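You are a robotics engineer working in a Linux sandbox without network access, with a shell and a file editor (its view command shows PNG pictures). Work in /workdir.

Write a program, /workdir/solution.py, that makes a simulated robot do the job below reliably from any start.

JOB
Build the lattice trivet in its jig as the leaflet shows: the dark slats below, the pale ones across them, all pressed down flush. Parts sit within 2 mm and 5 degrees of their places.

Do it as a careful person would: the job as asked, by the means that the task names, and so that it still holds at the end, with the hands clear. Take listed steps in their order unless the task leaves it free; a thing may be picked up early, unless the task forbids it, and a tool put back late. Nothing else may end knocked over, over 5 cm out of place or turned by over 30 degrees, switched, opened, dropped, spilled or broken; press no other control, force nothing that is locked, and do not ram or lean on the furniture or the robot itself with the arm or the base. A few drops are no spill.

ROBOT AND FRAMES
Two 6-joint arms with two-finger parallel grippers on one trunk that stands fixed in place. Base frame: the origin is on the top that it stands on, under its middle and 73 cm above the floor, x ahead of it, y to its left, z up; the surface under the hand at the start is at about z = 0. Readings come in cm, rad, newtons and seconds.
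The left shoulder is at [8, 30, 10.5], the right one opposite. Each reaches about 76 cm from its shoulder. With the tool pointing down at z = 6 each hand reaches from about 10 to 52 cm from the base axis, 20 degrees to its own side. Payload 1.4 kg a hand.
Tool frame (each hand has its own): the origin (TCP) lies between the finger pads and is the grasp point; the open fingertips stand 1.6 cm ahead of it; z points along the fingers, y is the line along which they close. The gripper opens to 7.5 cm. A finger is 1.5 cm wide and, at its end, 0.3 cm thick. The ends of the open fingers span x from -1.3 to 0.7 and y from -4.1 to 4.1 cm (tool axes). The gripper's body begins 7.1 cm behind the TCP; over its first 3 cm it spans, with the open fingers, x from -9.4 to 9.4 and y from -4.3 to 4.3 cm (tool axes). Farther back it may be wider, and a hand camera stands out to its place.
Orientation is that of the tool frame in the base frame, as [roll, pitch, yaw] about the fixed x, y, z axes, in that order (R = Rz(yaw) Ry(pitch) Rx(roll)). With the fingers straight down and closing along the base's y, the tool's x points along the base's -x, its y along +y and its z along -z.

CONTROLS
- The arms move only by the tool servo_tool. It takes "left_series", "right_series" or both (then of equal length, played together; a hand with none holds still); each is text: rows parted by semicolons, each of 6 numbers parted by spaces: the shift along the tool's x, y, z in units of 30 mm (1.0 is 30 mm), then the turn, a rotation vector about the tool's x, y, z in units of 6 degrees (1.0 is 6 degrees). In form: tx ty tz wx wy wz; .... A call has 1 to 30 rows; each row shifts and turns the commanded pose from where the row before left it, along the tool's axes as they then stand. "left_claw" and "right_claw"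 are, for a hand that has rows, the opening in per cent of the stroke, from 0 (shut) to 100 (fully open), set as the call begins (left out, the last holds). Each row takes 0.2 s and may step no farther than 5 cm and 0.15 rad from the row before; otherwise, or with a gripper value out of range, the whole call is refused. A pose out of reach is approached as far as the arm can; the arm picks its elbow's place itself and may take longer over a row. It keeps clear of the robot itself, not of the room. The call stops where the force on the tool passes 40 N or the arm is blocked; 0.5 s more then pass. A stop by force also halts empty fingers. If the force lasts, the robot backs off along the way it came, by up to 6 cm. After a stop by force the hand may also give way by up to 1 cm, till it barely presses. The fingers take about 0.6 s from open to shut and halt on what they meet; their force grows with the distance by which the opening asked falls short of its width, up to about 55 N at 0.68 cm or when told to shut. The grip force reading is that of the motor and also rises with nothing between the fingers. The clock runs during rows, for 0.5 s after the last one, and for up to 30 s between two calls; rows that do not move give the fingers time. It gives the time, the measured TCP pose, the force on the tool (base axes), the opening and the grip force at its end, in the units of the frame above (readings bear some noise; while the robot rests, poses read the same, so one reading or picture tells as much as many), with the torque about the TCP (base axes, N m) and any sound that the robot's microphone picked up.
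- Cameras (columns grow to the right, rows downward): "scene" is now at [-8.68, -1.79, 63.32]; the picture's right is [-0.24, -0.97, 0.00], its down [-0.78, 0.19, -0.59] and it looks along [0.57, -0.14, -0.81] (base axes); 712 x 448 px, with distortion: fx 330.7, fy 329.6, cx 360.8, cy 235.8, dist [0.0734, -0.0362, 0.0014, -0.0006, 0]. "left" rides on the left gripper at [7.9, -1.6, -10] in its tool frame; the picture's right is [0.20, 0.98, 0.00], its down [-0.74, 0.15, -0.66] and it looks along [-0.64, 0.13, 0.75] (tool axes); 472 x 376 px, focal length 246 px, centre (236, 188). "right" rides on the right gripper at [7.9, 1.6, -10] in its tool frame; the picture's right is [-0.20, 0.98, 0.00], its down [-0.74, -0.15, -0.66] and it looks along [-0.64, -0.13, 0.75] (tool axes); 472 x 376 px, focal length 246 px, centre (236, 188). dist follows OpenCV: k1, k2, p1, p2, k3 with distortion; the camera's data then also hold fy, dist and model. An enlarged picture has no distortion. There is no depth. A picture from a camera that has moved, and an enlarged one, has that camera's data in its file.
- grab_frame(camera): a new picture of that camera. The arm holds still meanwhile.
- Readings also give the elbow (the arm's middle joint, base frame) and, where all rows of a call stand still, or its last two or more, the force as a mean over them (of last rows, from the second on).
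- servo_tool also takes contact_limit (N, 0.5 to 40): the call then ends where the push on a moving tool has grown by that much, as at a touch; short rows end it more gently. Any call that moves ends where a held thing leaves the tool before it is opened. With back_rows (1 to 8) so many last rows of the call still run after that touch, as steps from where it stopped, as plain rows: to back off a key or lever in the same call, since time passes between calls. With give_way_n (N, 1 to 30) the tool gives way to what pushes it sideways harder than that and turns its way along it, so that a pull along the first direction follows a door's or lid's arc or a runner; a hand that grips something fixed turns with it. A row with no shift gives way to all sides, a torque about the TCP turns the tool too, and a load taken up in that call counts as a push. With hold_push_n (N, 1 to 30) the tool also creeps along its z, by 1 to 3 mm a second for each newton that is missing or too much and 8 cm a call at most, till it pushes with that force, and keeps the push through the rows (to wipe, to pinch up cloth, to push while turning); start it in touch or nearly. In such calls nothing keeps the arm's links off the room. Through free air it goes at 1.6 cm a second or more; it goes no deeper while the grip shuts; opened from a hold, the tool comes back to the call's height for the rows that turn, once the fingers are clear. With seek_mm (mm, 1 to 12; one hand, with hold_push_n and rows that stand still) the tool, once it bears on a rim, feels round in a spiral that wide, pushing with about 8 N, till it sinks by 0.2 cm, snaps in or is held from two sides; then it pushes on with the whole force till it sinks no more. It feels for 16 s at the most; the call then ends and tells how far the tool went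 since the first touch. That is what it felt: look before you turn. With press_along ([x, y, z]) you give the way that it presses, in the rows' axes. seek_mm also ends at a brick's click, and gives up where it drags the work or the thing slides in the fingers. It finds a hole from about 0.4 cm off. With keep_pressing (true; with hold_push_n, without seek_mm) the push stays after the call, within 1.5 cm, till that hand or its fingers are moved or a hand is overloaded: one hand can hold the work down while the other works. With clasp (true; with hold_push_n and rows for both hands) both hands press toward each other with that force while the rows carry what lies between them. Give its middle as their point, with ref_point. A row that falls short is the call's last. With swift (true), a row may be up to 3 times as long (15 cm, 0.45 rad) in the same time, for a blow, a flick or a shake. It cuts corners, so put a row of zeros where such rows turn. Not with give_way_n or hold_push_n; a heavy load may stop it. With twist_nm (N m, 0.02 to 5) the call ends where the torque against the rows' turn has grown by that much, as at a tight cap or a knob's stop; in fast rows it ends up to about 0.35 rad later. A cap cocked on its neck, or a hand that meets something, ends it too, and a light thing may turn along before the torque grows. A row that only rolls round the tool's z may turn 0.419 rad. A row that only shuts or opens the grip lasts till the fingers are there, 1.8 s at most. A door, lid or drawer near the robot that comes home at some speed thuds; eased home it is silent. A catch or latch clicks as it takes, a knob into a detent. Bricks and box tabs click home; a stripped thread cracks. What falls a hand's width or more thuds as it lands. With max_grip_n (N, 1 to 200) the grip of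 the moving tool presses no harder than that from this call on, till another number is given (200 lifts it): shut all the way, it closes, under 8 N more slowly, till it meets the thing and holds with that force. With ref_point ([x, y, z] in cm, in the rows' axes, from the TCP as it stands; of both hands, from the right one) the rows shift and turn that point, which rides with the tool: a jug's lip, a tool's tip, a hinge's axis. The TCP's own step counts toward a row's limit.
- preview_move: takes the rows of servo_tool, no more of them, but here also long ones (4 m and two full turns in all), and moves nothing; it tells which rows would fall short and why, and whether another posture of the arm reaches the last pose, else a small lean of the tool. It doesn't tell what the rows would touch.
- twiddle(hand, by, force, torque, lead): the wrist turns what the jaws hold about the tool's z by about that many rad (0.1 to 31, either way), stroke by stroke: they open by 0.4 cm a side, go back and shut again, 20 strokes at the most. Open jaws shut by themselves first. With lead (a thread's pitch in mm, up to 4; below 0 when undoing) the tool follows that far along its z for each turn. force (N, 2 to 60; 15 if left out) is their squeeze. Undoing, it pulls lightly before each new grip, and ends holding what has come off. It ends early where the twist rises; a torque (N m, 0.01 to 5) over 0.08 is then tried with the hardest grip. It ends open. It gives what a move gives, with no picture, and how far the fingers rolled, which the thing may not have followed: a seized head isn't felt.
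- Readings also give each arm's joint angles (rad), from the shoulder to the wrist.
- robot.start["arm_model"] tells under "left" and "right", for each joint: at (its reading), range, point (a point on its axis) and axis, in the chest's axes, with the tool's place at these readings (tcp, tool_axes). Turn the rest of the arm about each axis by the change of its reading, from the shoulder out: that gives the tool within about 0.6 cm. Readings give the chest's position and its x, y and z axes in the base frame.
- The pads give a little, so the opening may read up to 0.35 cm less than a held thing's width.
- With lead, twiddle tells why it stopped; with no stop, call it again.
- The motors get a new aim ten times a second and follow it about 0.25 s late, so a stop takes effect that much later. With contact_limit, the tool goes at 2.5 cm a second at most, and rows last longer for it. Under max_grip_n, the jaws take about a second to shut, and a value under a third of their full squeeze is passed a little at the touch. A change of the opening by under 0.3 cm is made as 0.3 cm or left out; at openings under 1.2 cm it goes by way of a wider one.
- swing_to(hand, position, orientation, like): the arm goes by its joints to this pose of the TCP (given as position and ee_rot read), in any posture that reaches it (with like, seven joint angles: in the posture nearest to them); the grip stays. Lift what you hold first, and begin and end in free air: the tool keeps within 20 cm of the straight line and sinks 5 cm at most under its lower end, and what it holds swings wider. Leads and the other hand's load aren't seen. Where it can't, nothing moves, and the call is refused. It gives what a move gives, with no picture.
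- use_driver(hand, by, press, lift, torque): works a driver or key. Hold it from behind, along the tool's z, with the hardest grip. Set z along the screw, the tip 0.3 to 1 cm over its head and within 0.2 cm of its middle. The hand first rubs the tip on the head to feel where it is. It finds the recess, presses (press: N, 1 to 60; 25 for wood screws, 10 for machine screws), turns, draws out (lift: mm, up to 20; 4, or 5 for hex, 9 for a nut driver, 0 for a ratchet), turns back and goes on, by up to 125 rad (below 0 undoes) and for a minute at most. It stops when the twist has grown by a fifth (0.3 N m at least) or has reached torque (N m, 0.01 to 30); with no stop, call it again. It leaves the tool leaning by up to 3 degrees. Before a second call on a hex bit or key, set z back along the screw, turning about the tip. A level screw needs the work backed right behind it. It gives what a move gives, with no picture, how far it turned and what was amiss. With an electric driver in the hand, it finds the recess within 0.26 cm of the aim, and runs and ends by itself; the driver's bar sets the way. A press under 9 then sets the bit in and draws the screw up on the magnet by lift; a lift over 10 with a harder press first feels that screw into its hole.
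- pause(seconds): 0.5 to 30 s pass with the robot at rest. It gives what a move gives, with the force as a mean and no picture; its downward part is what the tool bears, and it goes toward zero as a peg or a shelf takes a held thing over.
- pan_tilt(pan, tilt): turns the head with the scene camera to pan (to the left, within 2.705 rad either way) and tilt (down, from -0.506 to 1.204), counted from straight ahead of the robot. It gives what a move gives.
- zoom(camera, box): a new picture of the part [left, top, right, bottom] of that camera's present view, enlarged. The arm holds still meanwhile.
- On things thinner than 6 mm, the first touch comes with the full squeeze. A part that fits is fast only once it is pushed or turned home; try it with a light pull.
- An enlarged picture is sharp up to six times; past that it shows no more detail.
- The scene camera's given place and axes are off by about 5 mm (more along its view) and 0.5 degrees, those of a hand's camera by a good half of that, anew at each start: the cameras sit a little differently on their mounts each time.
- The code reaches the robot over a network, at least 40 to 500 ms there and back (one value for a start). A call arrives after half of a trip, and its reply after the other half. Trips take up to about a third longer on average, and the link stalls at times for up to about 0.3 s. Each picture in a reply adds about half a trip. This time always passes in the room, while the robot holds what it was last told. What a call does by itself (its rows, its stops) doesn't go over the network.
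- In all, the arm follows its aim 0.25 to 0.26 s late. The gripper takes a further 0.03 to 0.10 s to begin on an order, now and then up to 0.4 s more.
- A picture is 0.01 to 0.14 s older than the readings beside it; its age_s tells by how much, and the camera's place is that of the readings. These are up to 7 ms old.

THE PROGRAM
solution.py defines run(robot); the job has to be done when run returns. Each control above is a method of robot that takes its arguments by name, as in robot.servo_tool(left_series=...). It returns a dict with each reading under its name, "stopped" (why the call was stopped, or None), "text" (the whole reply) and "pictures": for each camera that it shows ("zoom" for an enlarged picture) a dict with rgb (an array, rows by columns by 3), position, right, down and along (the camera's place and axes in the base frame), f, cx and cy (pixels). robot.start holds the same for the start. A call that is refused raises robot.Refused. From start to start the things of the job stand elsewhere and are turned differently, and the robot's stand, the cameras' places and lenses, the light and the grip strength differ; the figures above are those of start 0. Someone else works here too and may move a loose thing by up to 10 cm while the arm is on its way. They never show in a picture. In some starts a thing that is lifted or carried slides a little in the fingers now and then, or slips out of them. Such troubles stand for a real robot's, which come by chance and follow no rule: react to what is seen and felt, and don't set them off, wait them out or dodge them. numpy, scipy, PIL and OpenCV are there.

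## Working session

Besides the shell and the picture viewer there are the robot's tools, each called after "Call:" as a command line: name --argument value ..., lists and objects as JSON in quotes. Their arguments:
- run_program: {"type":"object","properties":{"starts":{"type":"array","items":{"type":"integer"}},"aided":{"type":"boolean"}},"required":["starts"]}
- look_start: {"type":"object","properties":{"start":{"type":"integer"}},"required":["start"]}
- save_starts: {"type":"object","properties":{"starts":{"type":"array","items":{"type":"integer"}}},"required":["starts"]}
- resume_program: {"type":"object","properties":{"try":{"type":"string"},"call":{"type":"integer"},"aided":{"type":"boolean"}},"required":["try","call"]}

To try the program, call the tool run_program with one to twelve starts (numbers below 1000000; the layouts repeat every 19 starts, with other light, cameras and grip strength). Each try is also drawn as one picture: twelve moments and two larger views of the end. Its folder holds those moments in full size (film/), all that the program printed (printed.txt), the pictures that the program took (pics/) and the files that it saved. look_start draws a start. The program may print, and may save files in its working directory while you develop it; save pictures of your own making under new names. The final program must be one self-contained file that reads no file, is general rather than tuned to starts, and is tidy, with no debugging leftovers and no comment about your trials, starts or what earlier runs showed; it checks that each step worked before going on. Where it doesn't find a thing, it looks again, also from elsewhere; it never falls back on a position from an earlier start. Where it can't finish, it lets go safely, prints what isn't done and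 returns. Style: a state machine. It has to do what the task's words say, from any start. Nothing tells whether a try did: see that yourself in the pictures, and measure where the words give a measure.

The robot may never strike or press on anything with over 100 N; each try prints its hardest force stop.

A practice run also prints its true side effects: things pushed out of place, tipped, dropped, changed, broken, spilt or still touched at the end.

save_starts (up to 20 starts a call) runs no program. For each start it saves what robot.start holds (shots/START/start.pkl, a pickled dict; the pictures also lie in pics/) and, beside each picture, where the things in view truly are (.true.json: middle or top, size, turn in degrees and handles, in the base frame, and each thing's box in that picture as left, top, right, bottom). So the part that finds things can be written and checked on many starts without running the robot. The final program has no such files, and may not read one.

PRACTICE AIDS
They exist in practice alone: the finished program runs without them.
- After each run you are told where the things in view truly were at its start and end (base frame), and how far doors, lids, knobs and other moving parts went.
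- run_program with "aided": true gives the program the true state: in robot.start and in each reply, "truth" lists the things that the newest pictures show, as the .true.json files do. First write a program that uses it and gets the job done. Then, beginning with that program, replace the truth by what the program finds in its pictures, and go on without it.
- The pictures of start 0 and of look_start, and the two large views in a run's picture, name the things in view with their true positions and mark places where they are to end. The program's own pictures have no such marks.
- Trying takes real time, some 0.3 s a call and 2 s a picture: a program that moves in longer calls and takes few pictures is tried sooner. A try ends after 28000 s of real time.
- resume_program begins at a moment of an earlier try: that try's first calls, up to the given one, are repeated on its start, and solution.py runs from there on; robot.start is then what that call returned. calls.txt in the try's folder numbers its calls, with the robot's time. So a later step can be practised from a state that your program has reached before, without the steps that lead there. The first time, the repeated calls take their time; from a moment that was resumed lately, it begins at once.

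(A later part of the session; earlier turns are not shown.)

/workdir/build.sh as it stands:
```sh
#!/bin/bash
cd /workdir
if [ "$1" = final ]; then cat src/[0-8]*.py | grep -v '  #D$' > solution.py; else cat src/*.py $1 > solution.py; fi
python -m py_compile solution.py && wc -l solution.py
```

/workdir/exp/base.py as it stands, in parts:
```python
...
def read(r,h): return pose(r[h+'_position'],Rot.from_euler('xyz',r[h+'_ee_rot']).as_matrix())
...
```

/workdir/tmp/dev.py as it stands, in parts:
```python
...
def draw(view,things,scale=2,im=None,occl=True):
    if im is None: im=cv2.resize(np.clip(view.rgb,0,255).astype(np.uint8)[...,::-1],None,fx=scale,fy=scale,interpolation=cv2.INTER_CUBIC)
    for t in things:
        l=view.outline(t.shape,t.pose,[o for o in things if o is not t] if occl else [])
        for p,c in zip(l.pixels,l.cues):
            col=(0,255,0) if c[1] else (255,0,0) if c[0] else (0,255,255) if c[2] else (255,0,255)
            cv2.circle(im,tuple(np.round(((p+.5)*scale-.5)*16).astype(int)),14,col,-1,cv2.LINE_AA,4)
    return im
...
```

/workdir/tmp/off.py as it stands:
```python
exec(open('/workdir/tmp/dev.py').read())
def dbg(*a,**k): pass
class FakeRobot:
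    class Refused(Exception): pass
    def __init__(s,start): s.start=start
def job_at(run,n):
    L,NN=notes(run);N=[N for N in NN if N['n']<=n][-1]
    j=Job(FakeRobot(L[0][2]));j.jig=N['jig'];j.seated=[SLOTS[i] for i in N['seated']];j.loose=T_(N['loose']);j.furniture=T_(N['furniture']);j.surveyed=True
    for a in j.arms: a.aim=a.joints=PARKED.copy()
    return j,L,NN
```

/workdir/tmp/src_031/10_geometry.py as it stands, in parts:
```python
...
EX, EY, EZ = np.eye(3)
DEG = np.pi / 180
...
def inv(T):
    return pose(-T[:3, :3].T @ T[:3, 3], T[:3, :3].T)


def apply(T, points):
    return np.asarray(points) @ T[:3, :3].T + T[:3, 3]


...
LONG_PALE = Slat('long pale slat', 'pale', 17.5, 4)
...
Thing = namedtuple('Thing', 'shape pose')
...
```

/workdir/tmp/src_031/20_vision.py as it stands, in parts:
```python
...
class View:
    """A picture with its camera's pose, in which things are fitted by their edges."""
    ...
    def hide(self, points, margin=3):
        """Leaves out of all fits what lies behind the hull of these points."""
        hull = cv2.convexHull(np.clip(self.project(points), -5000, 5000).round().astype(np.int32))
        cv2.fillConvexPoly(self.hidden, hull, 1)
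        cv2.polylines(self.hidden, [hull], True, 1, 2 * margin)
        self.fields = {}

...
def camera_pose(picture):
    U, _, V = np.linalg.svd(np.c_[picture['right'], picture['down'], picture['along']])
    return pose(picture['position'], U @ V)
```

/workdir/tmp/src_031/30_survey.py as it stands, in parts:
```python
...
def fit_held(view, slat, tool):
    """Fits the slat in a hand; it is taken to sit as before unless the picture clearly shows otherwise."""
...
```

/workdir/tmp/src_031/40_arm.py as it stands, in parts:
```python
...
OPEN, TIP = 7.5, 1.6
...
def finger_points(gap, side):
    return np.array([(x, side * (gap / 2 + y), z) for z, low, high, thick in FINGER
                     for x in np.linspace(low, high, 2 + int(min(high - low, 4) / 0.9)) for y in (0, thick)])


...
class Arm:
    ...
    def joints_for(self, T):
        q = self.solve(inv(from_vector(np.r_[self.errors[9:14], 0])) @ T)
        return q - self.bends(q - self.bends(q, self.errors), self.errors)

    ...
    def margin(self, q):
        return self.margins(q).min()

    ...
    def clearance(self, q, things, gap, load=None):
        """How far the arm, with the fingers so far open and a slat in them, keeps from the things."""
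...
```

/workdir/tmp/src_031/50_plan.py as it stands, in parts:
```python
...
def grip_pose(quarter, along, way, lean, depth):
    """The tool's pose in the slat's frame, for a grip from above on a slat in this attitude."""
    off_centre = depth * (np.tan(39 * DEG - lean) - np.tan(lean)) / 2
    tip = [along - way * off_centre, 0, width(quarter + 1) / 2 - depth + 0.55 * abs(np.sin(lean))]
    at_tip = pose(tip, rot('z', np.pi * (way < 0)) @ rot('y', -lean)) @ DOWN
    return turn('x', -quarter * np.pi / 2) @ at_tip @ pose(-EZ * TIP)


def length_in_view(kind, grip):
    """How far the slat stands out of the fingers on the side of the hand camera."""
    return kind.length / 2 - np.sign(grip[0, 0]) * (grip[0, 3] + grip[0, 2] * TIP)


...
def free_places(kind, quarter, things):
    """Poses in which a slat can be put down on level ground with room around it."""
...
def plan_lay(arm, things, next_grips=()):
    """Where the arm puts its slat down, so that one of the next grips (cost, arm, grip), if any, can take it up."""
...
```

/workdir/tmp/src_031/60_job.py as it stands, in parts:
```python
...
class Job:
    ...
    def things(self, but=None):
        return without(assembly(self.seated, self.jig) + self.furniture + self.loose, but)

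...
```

```bash
cd /workdir && cat src/30_survey.py
```

```text
# ------------------------------------------------------- finding the things

CELL = 0.25
AREA = (6, 70, -66, 70)
ROLLS = np.arange(4) * np.pi / 2
BAR_LEVEL = 2.5
GOOD_JIG, GOOD_HELD, GOOD_SLAT, SURE_SLAT = 0.4, 0.35, 0.45, 0.65
FLUSH_BY_HEAD, FLUSH_BY_HAND = 0.28, 0.4


def stitch(tiles, camera, focal=900):
    """One view from several enlargements of the same camera, with their exposures matched."""
    spans = np.array([(np.array([(0, 0), t['rgb'].shape[1::-1]]) - (t['cx'], t['cy'])) * focal / t['f'] for t in tiles])
    low, size = spans[:, 0].min(0), np.ptp(spans.reshape(-1, 2), axis=0).astype(int)
    total, weight = np.zeros((size[1], size[0], 3), np.float32), np.zeros((size[1], size[0]), np.float32)
    for tile, span in zip(tiles, spans):
        scale = focal / tile['f']
        warp = np.c_[np.eye(2) * scale, span[0] - low + (scale - 1) / 2]
        rgb = cv2.warpAffine(tile['rgb'].astype(np.float32), warp, size, flags=cv2.INTER_CUBIC)
        insets = (np.minimum(np.arange(n), np.arange(n)[::-1]) for n in tile['rgb'].shape[:2])
        fade = np.outer(*(np.clip(inset - 3, 0, 40) for inset in insets))
        share = cv2.warpAffine(fade.astype(np.float32), warp, size)
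        both = (share > 1) & (weight > 1)
        if both.any():
            rgb *= np.median((total[both].sum(1) / weight[both] + 1) / (rgb[both].sum(1) + 1))
        total += rgb * share[..., None]
        weight += share
    view = View({'rgb': total / np.maximum(weight, 1e-3)[..., None], 'f': focal, 'cx': -low[0], 'cy': -low[1]}, camera)
    view.hidden = cv2.dilate((weight < 1).astype(np.uint8), np.ones((7, 7)))
    return view


def from_above(view, z):
    """Colour cues of the work area as if seen from above, with the mask of what the view shows."""
    x, y = np.meshgrid(np.arange(*AREA[:2], CELL), np.arange(*AREA[2:], CELL))
    pixels = view.project(np.dstack([x, y, np.full_like(x, z)])).astype(np.float32)
    return colour_cues(cv2.remap(view.blurred(0.7), pixels, None, cv2.INTER_LINEAR)), view.shows(pixels)


def cell_place(column, row, z):
    return np.array([AREA[0] + column * CELL, AREA[2] + row * CELL, z])


def colour_at(view, points):
    pixels = view.project(points)
    column, row = pixels[view.shows(pixels)].round().astype(int).T
    return np.median(colour_cues(view.blurred(0.7)[row, column]), axis=0) if len(row) else np.full(3, np.nan)


def jig_colour(view, jig):
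    line = view.outline(JIG, jig)
    rim_points = line.points[(abs(line.points[:, :2]) > (12.9, 10.4)).any(1)]
    return colour_at(view, apply(jig, rim_points * 0.94))


def fit_jig(view, guess, reach, turns=(0,), seated=(), others=(), spread=(2, 2, 2, 0.1, 0.1, 0.1), keep=4):
    """Fits the jig, together with the slats that sit in it, near a guessed pose."""
    whole, turned = assembly(seated), [guess @ turn('z', a) for a in turns]
    guesses = view.search(whole, turned, view.across_view(reach, 0.25), others, keep=keep)
    return best_fit(view.refine(whole, T, spread, others, radii=(8, 6, 4, 3, 2, 1.5, 1, 1)) for T in guesses)


def best_of_aliases(view, fit, seated=(), others=()):
    """The jig's pattern also fits a pitch off: this tries the neighbouring poses as well."""
    guesses = [] if fit.pose is None else [fit.pose @ pose(way * PITCH) for way in (EX, -EX, EY, -EY)]
    return best_fit([fit] + [fit_jig(view, T, 1, seated=seated, others=others, keep=1) for T in guesses])


def find_jig(view, seated=(), last=None):
    """The jig is the one large yellowish thing in the work area."""
    cues, shown = from_above(view, JIG_TOP)
    cues -= np.median(cues[shown], axis=0)
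    yellow = shown & (cues[..., 2] < -0.12) & (cues[..., 1] < 0.15)
    mass = cv2.GaussianBlur(yellow.astype(np.float32), (0, 0), 6 / CELL)
    fit = fit_jig(view, pose(cell_place(*cv2.minMaxLoc(mass)[3], JIG_TOP)), 6, np.arange(0, 180, 4) * DEG, seated)
    unmoved = [] if last is None else [fit_jig(view, last, 1, seated=seated, keep=1)]
    return best_fit([best_of_aliases(view, fit, seated)] + unmoved)


def find_boards(view, jig):
    cues, shown = from_above(view, BOARD_TOP)
    blue = shown & (cues[..., 2] > jig_colour(view, jig)[2] + 0.5)
    blue = cv2.morphologyEx(blue.astype(np.uint8), cv2.MORPH_OPEN, np.ones((3, 3)))
    mass = cv2.GaussianBlur(blue.astype(np.float32), (0, 0), 8 / CELL)
    boards, others = [], [Thing(JIG, jig)]
    for _ in range(3):
        cell = cv2.minMaxLoc(mass)[3]
        cv2.circle(mass, cell, int(22 / CELL), 0, -1)
        guesses = [pose(cell_place(*cell, BOARD_TOP), rot('z', a)) for a in np.arange(0, 180, 3) * DEG]
        fit = best_fit(view.refine(BOARD, T, [2, 2, 0.02, 0.002, 0.002, 0.1], others)
                       for T in view.search(BOARD, guesses, grid(EX, 7, EY, 7, 0.4), others))
        if fit.quality > 0.4 and all(np.linalg.norm(fit.pose[:3, 3] - b.pose[:3, 3]) > 20 for b in boards):
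            boards.append(fit)
    return [Thing(BOARD, fit.pose) for fit in sorted(boards, key=lambda f: -f.quality * f.count)[:2]]


def find_leaflet(view, jig, things):
    """The leaflet stands somewhere behind the jig, which may hide a part of it."""
    fits = []
    for behind in np.arange(13, 38, 4):
        guesses = [pose([jig[0, 3] + behind, jig[1, 3], 0], rot('z', a) @ rot('y', -LEAFLET_SLOPE))
                   for a in np.arange(-8, 9, 2) * DEG]
        fits += [view.refine(LEAFLET, T, [1, 1, 1, 0.05, 0.05, 0.05], things)
                 for T in view.search(LEAFLET, guesses, grid(EX, 2.1, EY, 16, 0.4), things, keep=2)]
    fit = best_fit(fits)
    return [Thing(LEAFLET, fit.pose)] if fit.quality > 0.55 else []


def ground_under(points, things):
    """Height of what lies at each of the points: the table or one of the things."""
    z = np.zeros(len(points))
    for thing in things:
        M = inv(thing.pose)
        start, down = apply(M, points * [1, 1, 0])[:, None], M[:3, 2] + 1e-9
        a, b = (thing.shape.boxes[:, 0] - start) / down, (thing.shape.boxes[:, 1] - start) / down
        bottom, top = np.minimum(a, b).max(2), np.maximum(a, b).min(2)
        z = np.maximum(z, np.where(bottom < top, top, 0).max(1))
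    return z


def rest_poses(kind, centre, yaw, roll, things):
    """How a slat may come to rest on the things: level, or tipped over an edge."""
    s = np.linspace(-kind.length / 2, kind.length / 2, 41)
    z = ground_under(centre + s[:, None] * rot('z', yaw)[:, 0], things)
    slopes = np.tan(np.r_[0, np.arange(-35, 35.1, 0.5) * DEG])
    heights = (z - slopes[:, None] * s).max(1)
    picks = {np.argmin(heights + slopes * off + 1e-6 * abs(slopes)) for off in (-0.7, 0.7)}
    half = (HIGH if abs(np.cos(roll)) > 0.5 else THICK) / 2
    return [pose([*centre[:2], heights[k] + half], rot('z', yaw) @ rot('y', -np.arctan(slopes[k])) @ rot('x', roll))
            for k in picks]


def slat_map(cues, look, reference):
    """High where the colour is that of a slat; the reference is the jig's colour in the same camera."""
    light, red, blue = np.moveaxis(cues - reference, -1, 0)
    if look == 'dark':
        return np.clip(red, 0, 0.6) - 0.3 * np.maximum(abs(blue + 0.2) - 0.4, 0)
    return light - np.maximum(red - 0.05, 0) - 1.5 * np.maximum(abs(blue - 0.35) - 0.15, 0)


def bar_scores(view, kind, reference):
    """For each cell of the work area, how much it looks like the middle of such a slat, and at which heading."""
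    cues, shown = from_above(view, BAR_LEVEL)
    image = slat_map(cues, kind.look, reference).astype(np.float32)
    half, side, size = round(kind.length / 2 / CELL), round(2.2 / CELL), int(np.hypot(*image.shape))
    best, angles = np.zeros(image.shape, np.float32), np.zeros(image.shape)
    image[~shown] = np.median(image[shown]) if shown.any() else 0
    ground = cv2.medianBlur(np.clip(image * 80 + 160, 0, 255).astype(np.uint8), 49) / np.float32(80) - 2
    image = np.maximum(image, ground)
    for angle in range(0, 180, 3):
        warp = cv2.getRotationMatrix2D((image.shape[1] / 2, image.shape[0] / 2), angle, 1)
        warp[:, 2] += (size - np.array(image.shape[::-1])) / 2
        strip = cv2.blur(cv2.warpAffine(image, warp, (size, size), borderMode=cv2.BORDER_REPLICATE), (9, 4))
        ridge = strip - np.maximum(np.roll(strip, side, 0), np.roll(strip, -side, 0))
        ridge /= abs(ridge) + 0.4
        beyond = np.maximum(np.roll(ridge, half + 6, 1), np.roll(ridge, -half - 6, 1))
        score = cv2.blur(ridge, (2 * half - 3, 1)) - 0.15 * np.maximum(beyond, 0)
        score = cv2.warpAffine(score, warp, image.shape[::-1], flags=cv2.WARP_INVERSE_MAP | cv2.INTER_LINEAR)
        angles[score > best] = angle * DEG
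        best = np.maximum(best, score)
    return best * shown, angles


def strike_out(scores, view, slat):
    ends = view.on_plane(view.project(np.outer([-0.5, 0.5], EX * slat.shape.length), slat.pose), BAR_LEVEL)
    cells = ((ends[:, :2] - AREA[::2]) / CELL).round().astype(int)
    cv2.line(scores, *map(tuple, cells.tolist()), 0, round(3.4 / CELL))


def has_slat_colour(view, kind, T, reference):
    teeth = kind.boxes[1:, :, 0].mean(1)[:, None] + np.linspace(-0.6, 0.6, 5)
    points = apply(T, teeth.reshape(-1, 1) * EX) + EZ * (abs(T[2, 1]) * THICK + abs(T[2, 2]) * HIGH) / 2
    light, red, blue = colour_at(view, points) - reference
    return red > 0.25 and blue > -0.7 if kind.look == 'dark' else red < 0.15 and 0.1 < blue < 0.75 and light > -0.5


def fit_bar(view, kind, place, yaw, things):
    """The best fit of a slat, in any of its four attitudes, to a bar seen at this place."""
    guesses, fits = [], []
    for level in (0, BOARD_TOP, JIG_TOP, JIG_TOP + SEAT + HIGH / 2):
        for roll in ROLLS:
            half = (HIGH if abs(np.cos(roll)) > 0.5 else THICK) / 2
            centre = view.on_plane(view.project(place[None]), level + half * (1 if kind.look == 'dark' else 1.8))[0]
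            guesses += [(roll, T) for T in rest_poses(kind, centre, yaw, roll, things)
                        if abs(T[2, 3] - half - level) < 1.2]
    way = rot('z', yaw)
    shifts = grid(way[:, 0], 2.4, way[:, 1], 1.2, 0.2)
    for roll in ROLLS:
        tried = [T @ pose(R=T[:3, :3].T @ rot('z', a * DEG) @ T[:3, :3])
                 for r, T in guesses if r == roll for a in (-6, -3, 0, 3, 6)]
        for T in view.search(kind, tried, shifts, things, sigma=1.8, keep=2):
            fits.append((view.refine(kind, T, rest_spread(T, 0.4, 0.05), things, radii=(3, 2, 1.5)), roll))
    settled = []
    for fit, roll in sorted(fits, key=lambda f: -f[0].quality * np.sqrt(f[0].count))[:3]:
        pixel = view.project(fit.pose[None, :3, 3])
        for dz in (-0.6, 0, 0.6):
            centre = view.on_plane(pixel, fit.pose[2, 3] + dz)[0]
            for T in rest_poses(kind, centre, heading(fit.pose), roll, things):
                T[:3, 3] = view.on_plane(pixel, T[2, 3])[0]
                if not any(abs(T - S).max() < 0.01 for S in settled):
                    settled.append(T)
    settled += [T @ turn('x', a * DEG) for T in settled if abs(T[2, 0]) > 0.01 for a in (-12, 12)]
    return best_fit(view.refine(kind, T, rest_spread(T, 0.08, 0.01), things, radii=(4, 3, 2, 1.5, 1)) for T in settled)


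def rest_spread(T, height, tilt):
    """The spread for fitting a slat that is free to slide and turn, but hardly to rise or tilt."""
    roll = 0.1 if abs(T[2, 0]) > 0.01 else tilt
    return [1, 1, height, roll, tilt, 0.1] if abs(T[2, 2]) > 0.7 else [1, height, 1, roll, 0.1, tilt]


def overlap(a, b):
    """The share of slat a that runs along slat b."""
    s = np.linspace(-0.5, 0.5, 21)[:, None] * a.shape.length * EX
    return (box_distance(apply(inv(b.pose) @ a.pose, s), b.shape.boxes) < 0.8).mean()


def find_slats(view, wanted, reference, things):
    """Finds the wanted slats (a list of kinds, the long ones first) besides the known things."""
    fits, known = [], [t for t in things if isinstance(t.shape, Slat)]
    for thing in things:
        if thing.shape is LEAFLET:
            view.hide(apply(thing.pose, [(0, -21, 0), (0, 21, 0), (31, 21, 0), (31, -21, 0)]))
    for kind in dict.fromkeys(wanted):
        scores, angles = bar_scores(view, kind, reference)
        for slat in known + [slat for fit, slat in fits if fit.quality > SURE_SLAT]:
            strike_out(scores, view, slat)
        for _ in range(wanted.count(kind) + 6):
            sure = sum(slat.shape is kind and fit.quality > SURE_SLAT for fit, slat in fits)
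            if scores.max() < 0.06 or sure >= wanted.count(kind):
                break
            cell = cv2.minMaxLoc(scores)[3]
            place, yaw = cell_place(*cell, BAR_LEVEL), angles[cell[::-1]]
            cv2.ellipse(scores, cell, (round(4 / CELL), round(1.5 / CELL)), yaw / DEG, 0, 360, 0, -1)
            fit = fit_bar(view, kind, place, yaw, things)
            if fit.quality > GOOD_SLAT and has_slat_colour(view, kind, fit.pose, reference):
                slat = Thing(kind, fit.pose)
                if all(overlap(slat, other) < 0.4 or fit.quality > f.quality for f, other in fits):
                    fits = [(f, o) for f, o in fits if o.shape is not kind or overlap(slat, o) < 0.4] + [(fit, slat)]
                if fit.quality > SURE_SLAT:
                    strike_out(scores, view, slat)
    found = []
    for _, slat in sorted(fits, key=lambda f: -f[0].quality * f[0].count ** 0.3):
        spare = wanted.count(slat.shape) - sum(t.shape is slat.shape for t in found)
        if spare and all(overlap(slat, t) < 0.4 for t in found + known):
            found.append(slat)
    return found


def fit_lying(view, slat, things):
    """Fits a slat near the place where it was last seen to lie."""
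    kind, T = slat
    guesses = [pose(T[:3, 3], rot('z', a * DEG) @ T[:3, :3]) for a in (-3, 0, 3)]
    guesses = view.search(kind, guesses, grid(T[:3, 0], 10, rot('z', heading(T)) @ EY, 1.5, 0.15), things, keep=4)
    fits = [view.refine(kind, G, rest_spread(G, 0.3, 0.03), things) for G in [T] + guesses]
    return simplest_fit(fits[:1], [best_fit(fits)])


def held_spread(T, tool, depth, pitch):
    """The spread for fitting a slat that may have slid and turned between the pads, but stays parallel to them."""
    axes = abs(T[:3, :3].T @ tool[:3, :3])
    return np.r_[axes @ [0.5, 0.05, depth], axes @ [0.01, pitch, 0.008]]


def fit_held(view, slat, tool):
    """Fits the slat in a hand; it is taken to sit as before unless the picture clearly shows otherwise."""
    kind, T = slat
    firm, free = held_spread(T, tool, 0.05, 0.004), held_spread(T, tool, 0.6, 0.08)
    slid = view.search(kind, [T], grid(T[:3, 0], kind.length / 2, EZ, 0, 0.1))
    turned = [tool @ turn('y', a * DEG) @ inv(tool) @ T for a in range(-24, 25, 6)]
    turned = view.search(kind, turned, grid(tool[:3, 0], 4.5, tool[:3, 2], 1.2, 0.15))

    def fits(guesses, spread):
        return [view.refine(kind, G @ pose(EX * step), spread) for G in guesses for step in (-0.25, 0, 0.25)]

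    unmoved = fits([T], firm)
    best = best_fit(unmoved)
    least = 0.87 * best.count if best.quality > 0.5 else 0  # a turn must not win just by hiding edges
    return simplest_fit(unmoved, fits(slid, firm), [fit for fit in fits(turned, free) if fit.count >= least])


def fit_slot(view, slot, jig, others):
    """Fits a slat by its upper edges: either it sits in its slot, or it is caught higher up."""
    shape, T = slot.kind.upper_part, jig @ slot.pose

    def refined(guess, play):
        return view.refine(shape, guess, [play, play, 0.4, 0.02, 0.02, 0.01], others, radii=(4, 3, 2, 1.5, 1))

    def is_possible(fit):
        """A slat that is shifted along its slot has to ride on what catches it."""
        offsets = end_offsets(slot.kind, fit.pose, T)
        return abs(offsets[0, 0]) < 0.25 or offsets[:, 2].max() > slot.catch - 0.35

    raised = view.search(shape, [T], grid(T[:3, 0], 0.4, EZ, 1, 0.1) + (0.7 + slot.catch) * EZ, others)
    return simplest_fit([refined(T, 0.04)], [fit for fit in (refined(G, 0.1) for G in raised) if is_possible(fit)])


def end_offsets(kind, T, place):
    """How far the ends of a slat at T lie from those of one at the place: along, across and above."""
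    ends = np.outer([-0.5, 0.5], EX * kind.length)
    return apply(inv(place) @ T, ends) - ends


def is_seated(fit, slot, jig, limit):
    """Whether a slat sits flush. One that seems to lie too deep is in truth shifted toward the camera."""
    if fit.quality < GOOD_SLAT:
        return False
    offsets = end_offsets(slot.kind, fit.pose, jig @ slot.pose)
    heights = offsets[:, 2]
    return heights.mean() < 0.22 and max(1.4 * abs(offsets[:, :2]).max(), abs(heights).max(), np.ptp(heights)) < limit


class Head:
    """The scene camera; its pose is corrected once, by the jig standing level on the table."""

    PANS = (0.05, 0.45, -0.35)

    def __init__(self, robot):
        self.robot, self.correction = robot, None

    def look(self, pan):
        """A sharp view of the work area, put together from enlargements."""
        self.robot.pan_tilt(pan=pan, tilt=0.97)
        picture = self.robot.grab_frame(camera='scene')['pictures']['scene']
        whole, tiles = View(picture, camera_pose(picture)), []
        for xs, ys in itertools.product(((8, 36), (32, 62)), ((-62, -18), (-22, 24), (20, 66))):
            pixels = whole.project(list(itertools.product(xs, ys, (0, 5))))
            box = np.clip([pixels.min(0), pixels.max(0)], 0, whole.hidden.shape[::-1]).astype(int)
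            if np.ptp(box, axis=0).min() > 40:
                tiles.append(self.robot.zoom(camera='scene', box=box.ravel().tolist())['pictures']['zoom'])
        return stitch(tiles, camera_pose(tiles[0]) @ (pose() if self.correction is None else self.correction))

    def level(self, view, seen, last):
        """Returns the jig's pose, given how it was seen and where it last stood, and corrects the view by it."""
        if last is None:
            true = levelled(seen, JIG_TOP)
            self.correction = inv(view.camera) @ true @ inv(seen) @ view.camera
        else:
            seen = seen if seen[:3, 0] @ last[:3, 0] > 0 else seen @ HALF_TURN
            true = levelled(pose(view.on_plane(view.project(seen[None, :3, 3]), JIG_TOP)[0], seen[:3, :3]), JIG_TOP)
            if np.linalg.norm(to_vector(inv(last) @ true) * [1, 1, 1, 30, 30, 30]) < 0.7:
                true = last
        view.camera = true @ inv(seen) @ view.camera
        return true
```

```bash
cd /workdir && ./build.sh && cat tmp/s.sh && cat tmp/mc.py | head -120
```

```text
1846 solution.py
#!/bin/bash
# s.sh run from to : compact seat log
awk -v a=${2:-0} -v b=${3:-99999} '$1>=a && $1<=b' /workdir/runs/$1/debug.txt | grep -E "${4:-ERR|settled|plunged|pressed|verify |plan |TROUBLE|REPLY}" | grep -v "> " | sed -E 's/ lead \[[^]]*\]//; s/ +/ /g; s/\[ /[/g' | cut -c1-150
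import os
os.environ['OMP_NUM_THREADS']=os.environ['OPENBLAS_NUM_THREADS']='1'
exec(open('/workdir/tmp/off.py').read())
import io
from multiprocessing import Pool
cv2.setNumThreads(1)
START=pickle.load(open(glob.glob('/workdir/runs/022_start60')[0]+'/log.pkl','rb'))[0][2]
TRACE=[]
def dbg(job,*a,**k):
    if a[0] in('>','TROUBLE'): TRACE.append(a[1] if a[0]=='>' else '!'+str(a[1]))
class DV:
    def search(s,*a,**k): return []
    def across_view(s,*a): return None
    def refine(s,shape,T,*a,**k): return Fit(T,1,100)
def fit_held(v,slat,tool): return Fit(slat.pose,1,100)
def fit_lying(v,slat,things): return Fit(slat.pose,1,100)
def fit_jig(v,guess,*a,**k): return Fit(guess,1,100)
def best_of_aliases(v,fit,*a): return fit
def fit_slot(v,slot,jig,o): return Fit(jig@slot.pose,1,100)
def send(s,path,gap=None):
    s.aim=s.joints=path[-1]
    if gap is not None: s.gap=gap
Arm.send=send;Arm.look=lambda s:DV();Arm.press=lambda s,f:None
class SJ(Job):
    def unfold(s): return s.survey
    def survey(s):
        for a in s.arms: s.park(a)
        s.surveyed=True;return s.choose
    def grasp(s,arm,slat):
        w=width(quarter_turns(-(inv(arm.tool)@slat.pose)[2,:3]))
        arm.set_gap=lambda g:setattr(arm,'gap',w-.1);Job.grasp(s,arm,slat);del arm.set_gap
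        arm.load=Thing(arm.load.shape,arm.load.pose@pose([s.rng.normal()*.15,0,0]))
    def verify(s):
        r=Job.verify(s)
        return None if len(s.seated)>=s.until else r
    def give_up(s): pass
    def search(s): raise Trouble('lost')
class FR(FakeRobot):
    def pause(s,seconds): return None
def make(l,seed):
    rng=np.random.default_rng(seed);jig,furn,slats=world(l)
    G=pose([*rng.normal(size=2)*.5,0],rot('z',rng.normal()*.5*DEG))
    n=lambda T,s=.05:pose([*rng.normal(size=2)*s,0])@G@T
    j=SJ(FR(START));j.rng=rng;j.jig=G@jig;j.furniture=[Thing(t.shape,n(t.pose)) for t in furn];j.loose=[Thing(t.shape,n(t.pose)) for t in slats]
    for a in j.arms:
        a.aim=a.joints=PARKED.copy();a.take=lambda r:None
        a.errors=rng.normal(size=20)*np.r_[[.02]*6,[.006]*3,.5,.5,.1,.002,.002,[0]*6]
    j.until=9
    return j,rng
def go(j):
    TRACE.clear();t=time.process_time()
    with contextlib.redirect_stdout(io.StringIO()): j.run()
    short={'choose':'','deliver':'','survey':'','unfold':'','verify':'','recover':''}
    return len(j.seated)>=j.until,time.process_time()-t,' '.join(x for x in (short.get(s,s) for s in TRACE) if x)
def whole(a):
    j,rng=make(*a);return (a,)+go(j)
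def dropped(l,seed):
    j,rng=make(l,seed);k=rng.integers(9)
    for s in SLOTS[:k]:
        j.seated.append(s);c=[t for t in j.loose if t.shape is s.kind];j.loose=without(j.loose,c[rng.integers(len(c))])
    c=[t for t in j.loose if t.shape is SLOTS[k].kind];s=c[rng.integers(len(c))];j.loose=without(j.loose,s)
    while True:
        u=rng.random();p=s.pose[:3,3]*(1-u)+u*j.jig[:3,3]+np.r_[rng.normal(size=2)*4,0]
        roll=rng.choice(ROLLS,p=[.15,.35,.15,.35]);yaw=heading(s.pose)+rng.normal()*.8
        T=rest_poses(s.shape,p,yaw,roll,j.things())[0]
        P=apply(T,slat_points(s.shape))
        if abs(T[2,0])<.45 and distance_from(j.things(),P)>-.15: break
    j.loose.append(Thing(s.shape,T))
    j.until=max(i for i,x in enumerate(SLOTS) if x.kind is s.shape and x.step==SLOTS[k].step)+1 if s.shape is not LONG_PALE else 7
    return j
def drop(a): return (a,)+go(dropped(*a))
def jigmoved(l,seed):
    j,rng=make(l,seed)
    for _ in range(300):
        a=rng.random()*6.28;T=pose(rot('z',a)[:,0]*rng.uniform(4,10))@j.jig@turn('z',rng.normal()*.1)
        P=apply(T,grid(EX,13,EY,10.5,.5)-EZ*3.3)
        if distance_from(j.furniture+j.loose+FIXTURES,P)>.3 and distance_from(j.furniture,P+EZ*3.3)>.3: j.jig=T;break
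    return j
def jm(a): return (a,)+go(jigmoved(*a))
if __name__=='__main__':
    f=globals()[sys.argv[1]];A=[(l,s*100+l) for s in range(int(sys.argv[2]),int(sys.argv[3])) for l in range(19)];R=[]
    for r in Pool(2).imap_unordered(f,A):
        R.append(r)
        if not r[1] or '!' in r[3]: print(r[0],r[1],'%.0fs'%r[2],r[3][-330:],flush=True)
    print(sum(r[1] for r in R),'of',len(R),'cpu %.0f'%np.mean([r[2] for r in R]),{k:sum(r[3].count(k) for r in R) for k in('pick','lay_down','hand_over','push')})
```

Call:
run_program --starts '[205]' --aided true

```text
start 205: the program ran to its end; ended at 592 s after 361 calls; force stops 0; side effects: none; picture: runs/032_start205/film.png
truly, at the start (base frame, cm): trivet jig middle [37.6, 10.8, 2.0], turned -5.0 degrees; long walnut slat middle [36.4, 50.8, 1.9], turned 146.0 degrees; long walnut slat middle [30.7, 26.4, 2.0], turned 9.0 degrees; short walnut slat middle [28.8, 36.6, 2.0], turned 176.0 degrees; short walnut slat middle [43.7, 34.0, 2.0], turned -8.0 degrees; long maple slat middle [39.0, -9.9, 1.8], turned -150.0 degrees; long maple slat middle [34.5, -23.5, 2.0], turned 1.0 degrees; long maple slat middle [33.7, -28.3, 2.0], turned 0.0 degrees; short maple slat middle [32.9, -18.7, 2.0], turned -1.0 degrees; short maple slat middle [38.1, -36.6, 1.9], turned 82.0 degrees; dark slat board middle [35.1, 37.5, 0.5], turned -88.0 degrees; pale slat board middle [34.5, -23.5, 0.5], turned -90.0 degrees; trivet leaflet middle [62.7, 8.1, 13.3], turned -90.0 degrees; orange featherboard middle [33.4, 66.0, 0.7], turned 1.0 degrees
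truly, at the end (base frame, cm): trivet jig middle [37.6, 10.8, 2.0], turned -5.0 degrees; long walnut slat middle [37.4, 8.8, 4.5], turned 175.0 degrees; long walnut slat middle [37.7, 12.8, 4.5], turned -5.0 degrees; short walnut slat middle [38.1, 16.8, 4.5], turned 175.0 degrees; short walnut slat middle [37.1, 4.8, 4.5], turned -5.0 degrees; long maple slat middle [41.5, 10.5, 4.5], turned 85.0 degrees; long maple slat middle [37.6, 10.8, 4.5], turned 85.0 degrees; long maple slat middle [33.6, 11.1, 4.5], turned 85.0 degrees; short maple slat middle [29.6, 11.5, 4.5], turned 85.0 degrees; short maple slat middle [45.5, 10.1, 4.5], turned -95.0 degrees; orange featherboard middle [33.4, 66.0, 0.7], turned 1.0 degrees; new featherboard middle [33.4, 75.5, 0.7], turned -4.0 degrees; dark slat board middle [35.1, 37.5, 0.5], turned -88.0 degrees
The trivet is built.
```

```bash
cd /workdir && cat tmp/off.py; grep -n "plan\|held\|> " runs/032_start205/debug.txt | sed -n 40,75p | cut -c1-200; python3 - <<'E'
import glob,os
d='/workdir/runs/031_start205';L=[l.split() for l in open(d+'/calls.txt')]
F=[f for f in sorted(glob.glob(d+'/pics/*.png')) if not os.path.basename(f).startswith('000')]
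C=[int(l[0]) for l in L if l[3] in('grab_frame','zoom')]
for c,f in zip(C,F):
    if c in(190,193,198,201): print(c,f)
E
cat runs/031_start205/pics/231_left.json
```

```text
exec(open('/workdir/tmp/dev.py').read())
def dbg(*a,**k): pass
class FakeRobot:
    class Refused(Exception): pass
    def __init__(s,start): s.start=start
def job_at(run,n):
    L,NN=notes(run);N=[N for N in NN if N['n']<=n][-1]
    j=Job(FakeRobot(L[0][2]));j.jig=N['jig'];j.seated=[SLOTS[i] for i in N['seated']];j.loose=T_(N['loose']);j.furniture=T_(N['furniture']);j.surveyed=True
    for a in j.arms: a.aim=a.joints=PARKED.copy()
    return j,L,NN
106:122 plan left short dark slat att 0 cost 1.4 grip [ 2.49 -0.    1.53] [-0.05  0.   -1.  ] 2.7
107:122 > pick t 195 cpu 29
111:131 gap 1.12 held [-2.41  0.06  1.57]
112:133 held q 0.68/39 [-0.05  0.02 -0.01 -0.06  0.01  0.2 ]
113:133 > deliver t 206 cpu 30
114:133 > seat t 206 cpu 30
115:135 held q 0.63/38 [-0.    0.   -0.   -0.04  0.    0.02]
118:138 held q 0.52/38 [ 0.01  0.   -0.   -0.06  0.01  0.07]
126:146 held q 0.54/37 [-0.11 -0.01 -0.   -0.    0.01  0.08]
129:149 > verify t 227 cpu 31
132:151 > choose t 229 cpu 31
133:151 > survey t 229 cpu 31
141:161 > calibrate t 247 cpu 42
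142:161 > choose t 247 cpu 42
143:161 plan right long pale slat att 0 cost 2.3 grip [-4.53  0.    1.59] [ 0.29  0.   -0.96] 2.7
144:161 > pick t 248 cpu 43
148:167 gap 1.1 held [-3.88  0.02  2.87]
149:169 held q 0.66/34 [ 0.05  0.    0.01 -0.01 -0.01 -0.12]
150:169 > deliver t 261 cpu 43
151:169 > seat t 261 cpu 43
152:171 held q 0.70/34 [-0.03 -0.01  0.04  0.07 -0.01  0.04]
155:173 held q 0.71/34 [-0.01 -0.    0.02  0.13 -0.01 -0.06]
163:186 held q 0.67/34 [-0.1  -0.01  0.03  0.06 -0.01 -0.21]
166:189 > verify t 288 cpu 45
169:191 > choose t 290 cpu 45
170:191 > survey t 290 cpu 45
176:201 > calibrate t 313 cpu 58
177:201 > choose t 313 cpu 58
178:201 plan right long pale slat att 0 cost 1.5 grip [-4.5   0.    1.57] [ 0.17  0.   -0.98] 2.7
179:201 > pick t 314 cpu 58
183:210 gap 1.1 held [-4.2   0.04  2.29]
184:212 held q 0.62/33 [-0.07  0.01 -0.04 -0.07 -0.01 -0.03]
185:212 > deliver t 329 cpu 59
186:212 > seat t 329 cpu 59
187:214 held q 0.70/33 [-0.01 -0.01  0.01  0.08 -0.    0.09]
190:216 held q 0.70/33 [ 0.   -0.01  0.    0.08 -0.01 -0.03]
190 /workdir/runs/031_start205/pics/219_left.png
193 /workdir/runs/031_start205/pics/222_left.png
198 /workdir/runs/031_start205/pics/227_left.png
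201 /workdir/runs/031_start205/pics/231_left.png
{"position": [36.75, 24.58, 18.43], "right": [0.9947, 0.1022, 0.0095], "down": [0.0539, -0.5983, 0.7994], "along": [0.0873, -0.7947, -0.6006], "f": 246.2, "cx": 236.0, "cy": 188.0, "age_s": 0.083}
```

```bash
cd /workdir && cat tmp/dev.py; sed -n 1,80p src/20_vision.py
```

```text
import glob,sys,pickle,time
sys.path.insert(0,'/workdir/tmp')
for _f in sorted(glob.glob('/workdir/src/[0-8]*.py')): exec(compile(open(_f).read(),_f,'exec'))
from mont import mont
import data
np.set_printoptions(precision=2,suppress=True,linewidth=200)
KIND={'long walnut slat':LONG_DARK,'short walnut slat':SHORT_DARK,'long maple slat':LONG_PALE,'short maple slat':SHORT_PALE}
def draw(view,things,scale=2,im=None,occl=True):
    if im is None: im=cv2.resize(np.clip(view.rgb,0,255).astype(np.uint8)[...,::-1],None,fx=scale,fy=scale,interpolation=cv2.INTER_CUBIC)
    for t in things:
        l=view.outline(t.shape,t.pose,[o for o in things if o is not t] if occl else [])
        for p,c in zip(l.pixels,l.cues):
            col=(0,255,0) if c[1] else (255,0,0) if c[0] else (0,255,255) if c[2] else (255,0,255)
            cv2.circle(im,tuple(np.round(((p+.5)*scale-.5)*16).astype(int)),14,col,-1,cv2.LINE_AA,4)
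    return im
def vd(A,B):
    d=to_vector(inv(A)@B); d[3:]/=DEG; return d
def world(l):
    W=pickle.load(open('/workdir/tmp/worlds.pkl','rb'))
    T=[Thing(globals()[n],p) for n,p in W[l][0]]
    return T[0].pose,[t for t in T if not isinstance(t.shape,Slat)],[t for t in T if isinstance(t.shape,Slat)]
def topdown(things,text='',k=3.2,extra=()):
    im=np.full((int(66*k),int(130*k),3),225,np.uint8)
    P=lambda X:np.c_[(68-X[:,1])*k,(64-X[:,0])*k]
    for t in FIXTURES+list(things):
        for b in t.shape.boxes:
            c=apply(t.pose,np.array(list(itertools.product(*b.T))))
            col={'robot':(90,90,90),'jig':(90,190,220),'board':(190,160,130),'leaflet':(255,255,255),'dark':(20,40,100),'pale':(0,150,0)}.get(t.shape.look,(0,0,0))
            if isinstance(t.shape,Slat) and attitude(t.pose): col=(0,0,255) if attitude(t.pose)%2 else (255,0,255)
            cv2.fillConvexPoly(im,cv2.convexHull((P(c)*16).astype(np.int32)),col,cv2.LINE_AA,4)
    for X,col in extra:
        for p in P(X): cv2.circle(im,tuple(int(a) for a in p),1,col,-1)
    cv2.putText(im,text,(4,16),0,.55,(0,0,0),2);cv2.rectangle(im,(0,0),im.shape[1::-1],(0,0,0),1)
    return im
def notes(d):
    d=glob.glob('/workdir/runs/'+d+'*')[0] if not d.startswith('/') else d
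    return pickle.load(open(d+'/log.pkl','rb')),pickle.load(open(d+'/notes.pkl','rb'))
def T_(l): return [Thing(globals()[n],p) for n,p in l if n]
def view_of(L,N):
    n=N['n'];name,k,r=L[n]
    if name=='zoom':
        tiles=[]
        while L[n][0]=='zoom': tiles.insert(0,L[n][2]['pictures']['zoom']);n-=1
        v=stitch(tiles,N['camera']) if len(tiles)>1 or True else View(tiles[0],N['camera'])
    else:
        while L[n][0]!='grab_frame': n-=1
        v=View(L[n][2]['pictures'][L[n][1]['camera']],N['camera'])
    if v.hidden.size<=len(N['hidden'])*8<v.hidden.size+8: v.hidden=np.unpackbits(N['hidden'])[:v.hidden.size].reshape(v.hidden.shape)
    return v
def scatter(x,y,c=None,title='',w=300,h=260):
    im=np.full((h,w,3),255,np.uint8);x=np.array(x);y=np.array(y)
    sx=max(abs(x).max(),1e-6)*1.05;sy=max(abs(y).max(),1e-6)*1.05
    cv2.line(im,(w//2,0),(w//2,h),(200,200,200));cv2.line(im,(0,h//2),(w,h//2),(200,200,200))
    for i,(a,b) in enumerate(zip(x,y)): cv2.circle(im,(int(w/2*(1+a/sx)),int(h/2*(1-b/sy))),2,(200,0,0) if c is None or c[i]>0 else (0,0,200),-1)
    cv2.putText(im,'%s x%.2f y%.2f'%(title,sx,sy),(3,14),0,.42,(0,0,0),1);cv2.rectangle(im,(0,0),(w,h),(0,0,0));return im
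# -------------------------------------------------------------------- vision

Fit = namedtuple('Fit', 'pose quality count')
Outline = namedtuple('Outline', 'points pixels inward cues weights')
EDGE_SHIFT = 0.5


def colour_cues(rgb):
    """Brightness, redness and blueness: their differences do not depend on the exposure."""
    logs = np.log(np.maximum(rgb, 0) + 6)
    return logs @ np.float32([[0.2, 3, -1], [0.8, -4.8, 0], [0, 1.8, 1]])


class View:
    """A picture with its camera's pose, in which things are fitted by their edges."""

    def __init__(self, picture, camera):
        self.rgb = picture['rgb'].astype(np.float32)
        self.focal = picture['f']
        self.centre = np.array([picture['cx'], picture['cy']]) - 0.5
        self.camera = camera
        self.hidden = np.zeros(self.rgb.shape[:2], np.uint8)
        self.blurs, self.fields = {}, {}

    def project(self, points, T=np.eye(4)):
        X = apply(inv(self.camera) @ T, points)
        return X[..., :2] / np.maximum(X[..., 2:], 0.5) * self.focal + self.centre

    def on_plane(self, pixels, z):
        rays = np.c_[(pixels - self.centre) / self.focal, np.ones(len(pixels))] @ self.camera[:3, :3].T
        return self.camera[:3, 3] + rays * ((z - self.camera[2, 3]) / rays[:, 2:])

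    def shows(self, pixels):
        size = np.array(self.hidden.shape[::-1])
        ij = np.clip(pixels, 0, size - 1).astype(int)
        return ((pixels > 3) & (pixels < size - 4)).all(-1) & (self.hidden[ij[..., 1], ij[..., 0]] == 0)

    def hide(self, points, margin=3):
        """Leaves out of all fits what lies behind the hull of these points."""
        hull = cv2.convexHull(np.clip(self.project(points), -5000, 5000).round().astype(np.int32))
        cv2.fillConvexPoly(self.hidden, hull, 1)
        cv2.polylines(self.hidden, [hull], True, 1, 2 * margin)
        self.fields = {}

    def blurred(self, sigma):
        if sigma not in self.blurs:
            self.blurs[sigma] = cv2.GaussianBlur(self.rgb, (0, 0), sigma)
        return self.blurs[sigma]

    def field(self, sigma):
        """Smoothed directions in which the three colour cues rise."""
        if sigma not in self.fields:
            cues = colour_cues(self.blurred(1.3))
            gx, gy = (cv2.Sobel(cues, cv2.CV_32F, *d, scale=1 / 8) for d in ((1, 0), (0, 1)))
            power = gx * gx + gy * gy
            gain = np.sqrt(power) / (power + np.float32([0.03, 0.07, 0.03]) ** 2)
            gain[self.hidden > 0] = 0
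            self.fields[sigma] = [cv2.GaussianBlur(g * gain, (0, 0), sigma) for g in (gx, gy)]
        return self.fields[sigma]

    def outline(self, shape, T, others=()):
        """The visible edge points of a thing, and how the colour should change across each.

        A list of things in place of the shape is taken as one rigid whole.
        """
        if isinstance(shape, list):
            parts = [Thing(part.shape, T @ part.pose) for part in shape]
            lines = [self.outline(*part, without(parts, part) + list(others)) for part in parts]
            lines = [line._replace(points=apply(part.pose, line.points)) for line, part in zip(lines, shape)]
            return Outline(*map(np.concatenate, zip(*lines)))
        point, along, face_a, face_b, bevel, border = np.split(shape.edges, [3, 6, 9, 12, 13], 1)
        eye = apply(inv(T), self.camera[:3, 3])
        ray = unit(eye - point)
        front_a, front_b = (ray * face_a).sum(1) > 0, (ray * face_b).sum(1) > 0
        crease = front_a & front_b
        up_a, up_b = face_a @ T[2, :3], face_b @ T[2, :3]
        first = np.where(crease, up_a >= up_b, front_a)[:, None]
        face, other = np.where(first, face_a, face_b), np.where(first, face_b, face_a)
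        across = unit(np.cross(along, ray))
        lean = abs((across * face).sum(1)) - abs((across * other).sum(1))
```

```bash
cd /workdir && cat > tmp/r205.py <<'E'
exec(open('/workdir/tmp/off.py').read())
import json
from PIL import Image
j,L,NN=job_at('032_start205',161)
a=j.arms[0]
N=[N for N in NN if N['tag'].startswith('held') and N['loads'][0] is not None][-1]
mount=inv(N['tools'][0])@N['camera']
def load(n):
    p=json.load(open('/workdir/runs/031_start205/pics/%d_left.json'%n));p['rgb']=np.array(Image.open('/workdir/runs/031_start205/pics/%d_left.png'%n).convert('RGB'))
    cam=camera_pose(p); tool=cam@inv(mount)
    v=View(p,cam)
    for side in(-1,1):
        P=finger_points(1.1,side)
        for part in(P[:,2]>-1.2,P[:,2]<-1.1): v.hide(apply(tool,P[part]))
    v.hidden[285:]=1
    return v,tool
v,tool=load(227)
best=None
for along,lean in itertools.product((-4,0,4),(10,17,24,31)):
    g=grip_pose(0,along,1,lean*DEG,1.2)
    f=fit_held(v,Thing(LONG_PALE,tool@inv(g)),tool)
    if best is None or f.quality*f.count**.5>best.quality*best.count**.5: best=f
def tell(g):
    print('grip',g[:3,3],'tip',apply(g,EZ*TIP),'z axis',g[:3,2],'lean',np.arcsin(g[0,2]*np.sign(-g[0,0]))/DEG,'in view',length_in_view(LONG_PALE,g))
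print(best.quality,best.count);g0=inv(best.pose)@tool;tell(g0)
im=draw(v,[Thing(LONG_PALE,best.pose)])
v,tool=load(231);f=fit_held(v,Thing(LONG_PALE,tool@inv(g0)),tool);print(f.quality,f.count);g=inv(f.pose)@tool;tell(g)
cv2.imwrite('/workdir/tmp/a.png',np.hstack([im,draw(v,[Thing(LONG_PALE,f.pose)])]))
a.load=Thing(LONG_PALE,inv(g));a.gap=1.1
pickle.dump(g,open('/workdir/tmp/g205.pkl','wb'))
th=j.things()
P=list(free_places(LONG_PALE,0,th));print(len(P))
print([ (round(a.margin(a.joints_for(T@g)),2),round(a.clearance(a.joints_for(T@g),th,2.7),2)) for T in P if a.margin(a.joints_for(T@g))>0.02][:30])
print(plan_lay(a,th))
E
python3 tmp/r205.py
```

```text
0.6330098219414504 31.5
grip [-4.44  0.03  1.21] tip [-4.14  0.03 -0.36] z axis [ 0.19  0.   -0.98] lean 10.79077764941404 in view 4.607833566275242
0.4694628443720869 31.0
grip [-4.53 -0.01  1.16] tip [-4.23 -0.01 -0.41] z axis [ 0.19  0.   -0.98] lean 10.805908514915993 in view 4.516672560184125
178
[(np.float64(0.28), np.float64(-0.81)), (np.float64(0.35), np.float64(0.57)), (np.float64(0.35), np.float64(0.57)), (np.float64(0.33), np.float64(0.57)), (np.float64(0.31), np.float64(0.57)), (np.float64(0.29), np.float64(-0.86)), (np.float64(0.33), np.float64(0.57)), (np.float64(0.3), np.float64(0.57)), (np.float64(0.28), np.float64(0.57)), (np.float64(0.27), np.float64(0.57)), (np.float64(0.24), np.float64(0.57)), (np.float64(0.22), np.float64(0.57)), (np.float64(0.2), np.float64(0.57)), (np.float64(0.18), np.float64(0.57)), (np.float64(0.18), np.float64(0.57)), (np.float64(0.18), np.float64(0.46)), (np.float64(0.19), np.float64(-1.59)), (np.float64(0.16), np.float64(0.57)), (np.float64(0.15), np.float64(0.57)), (np.float64(0.14), np.float64(0.57)), (np.float64(0.14), np.float64(0.57)), (np.float64(0.15), np.float64(-0.57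)), (np.float64(0.03), np.float64(-5.31)), (np.float64(0.15), np.float64(0.57)), (np.float64(0.13), np.float64(0.57)), (np.float64(0.12), np.float64(0.57)), (np.float64(0.11), np.float64(0.57)), (np.float64(0.11), np.float64(0.57)), (np.float64(0.06), np.float64(-3.97)), (np.float64(0.12), np.float64(0.57))]
[[ 1.    0.    0.   36.  ]
 [ 0.    1.    0.   30.  ]
 [ 0.    0.    1.    1.99]
 [ 0.    0.    0.    1.  ]]
```

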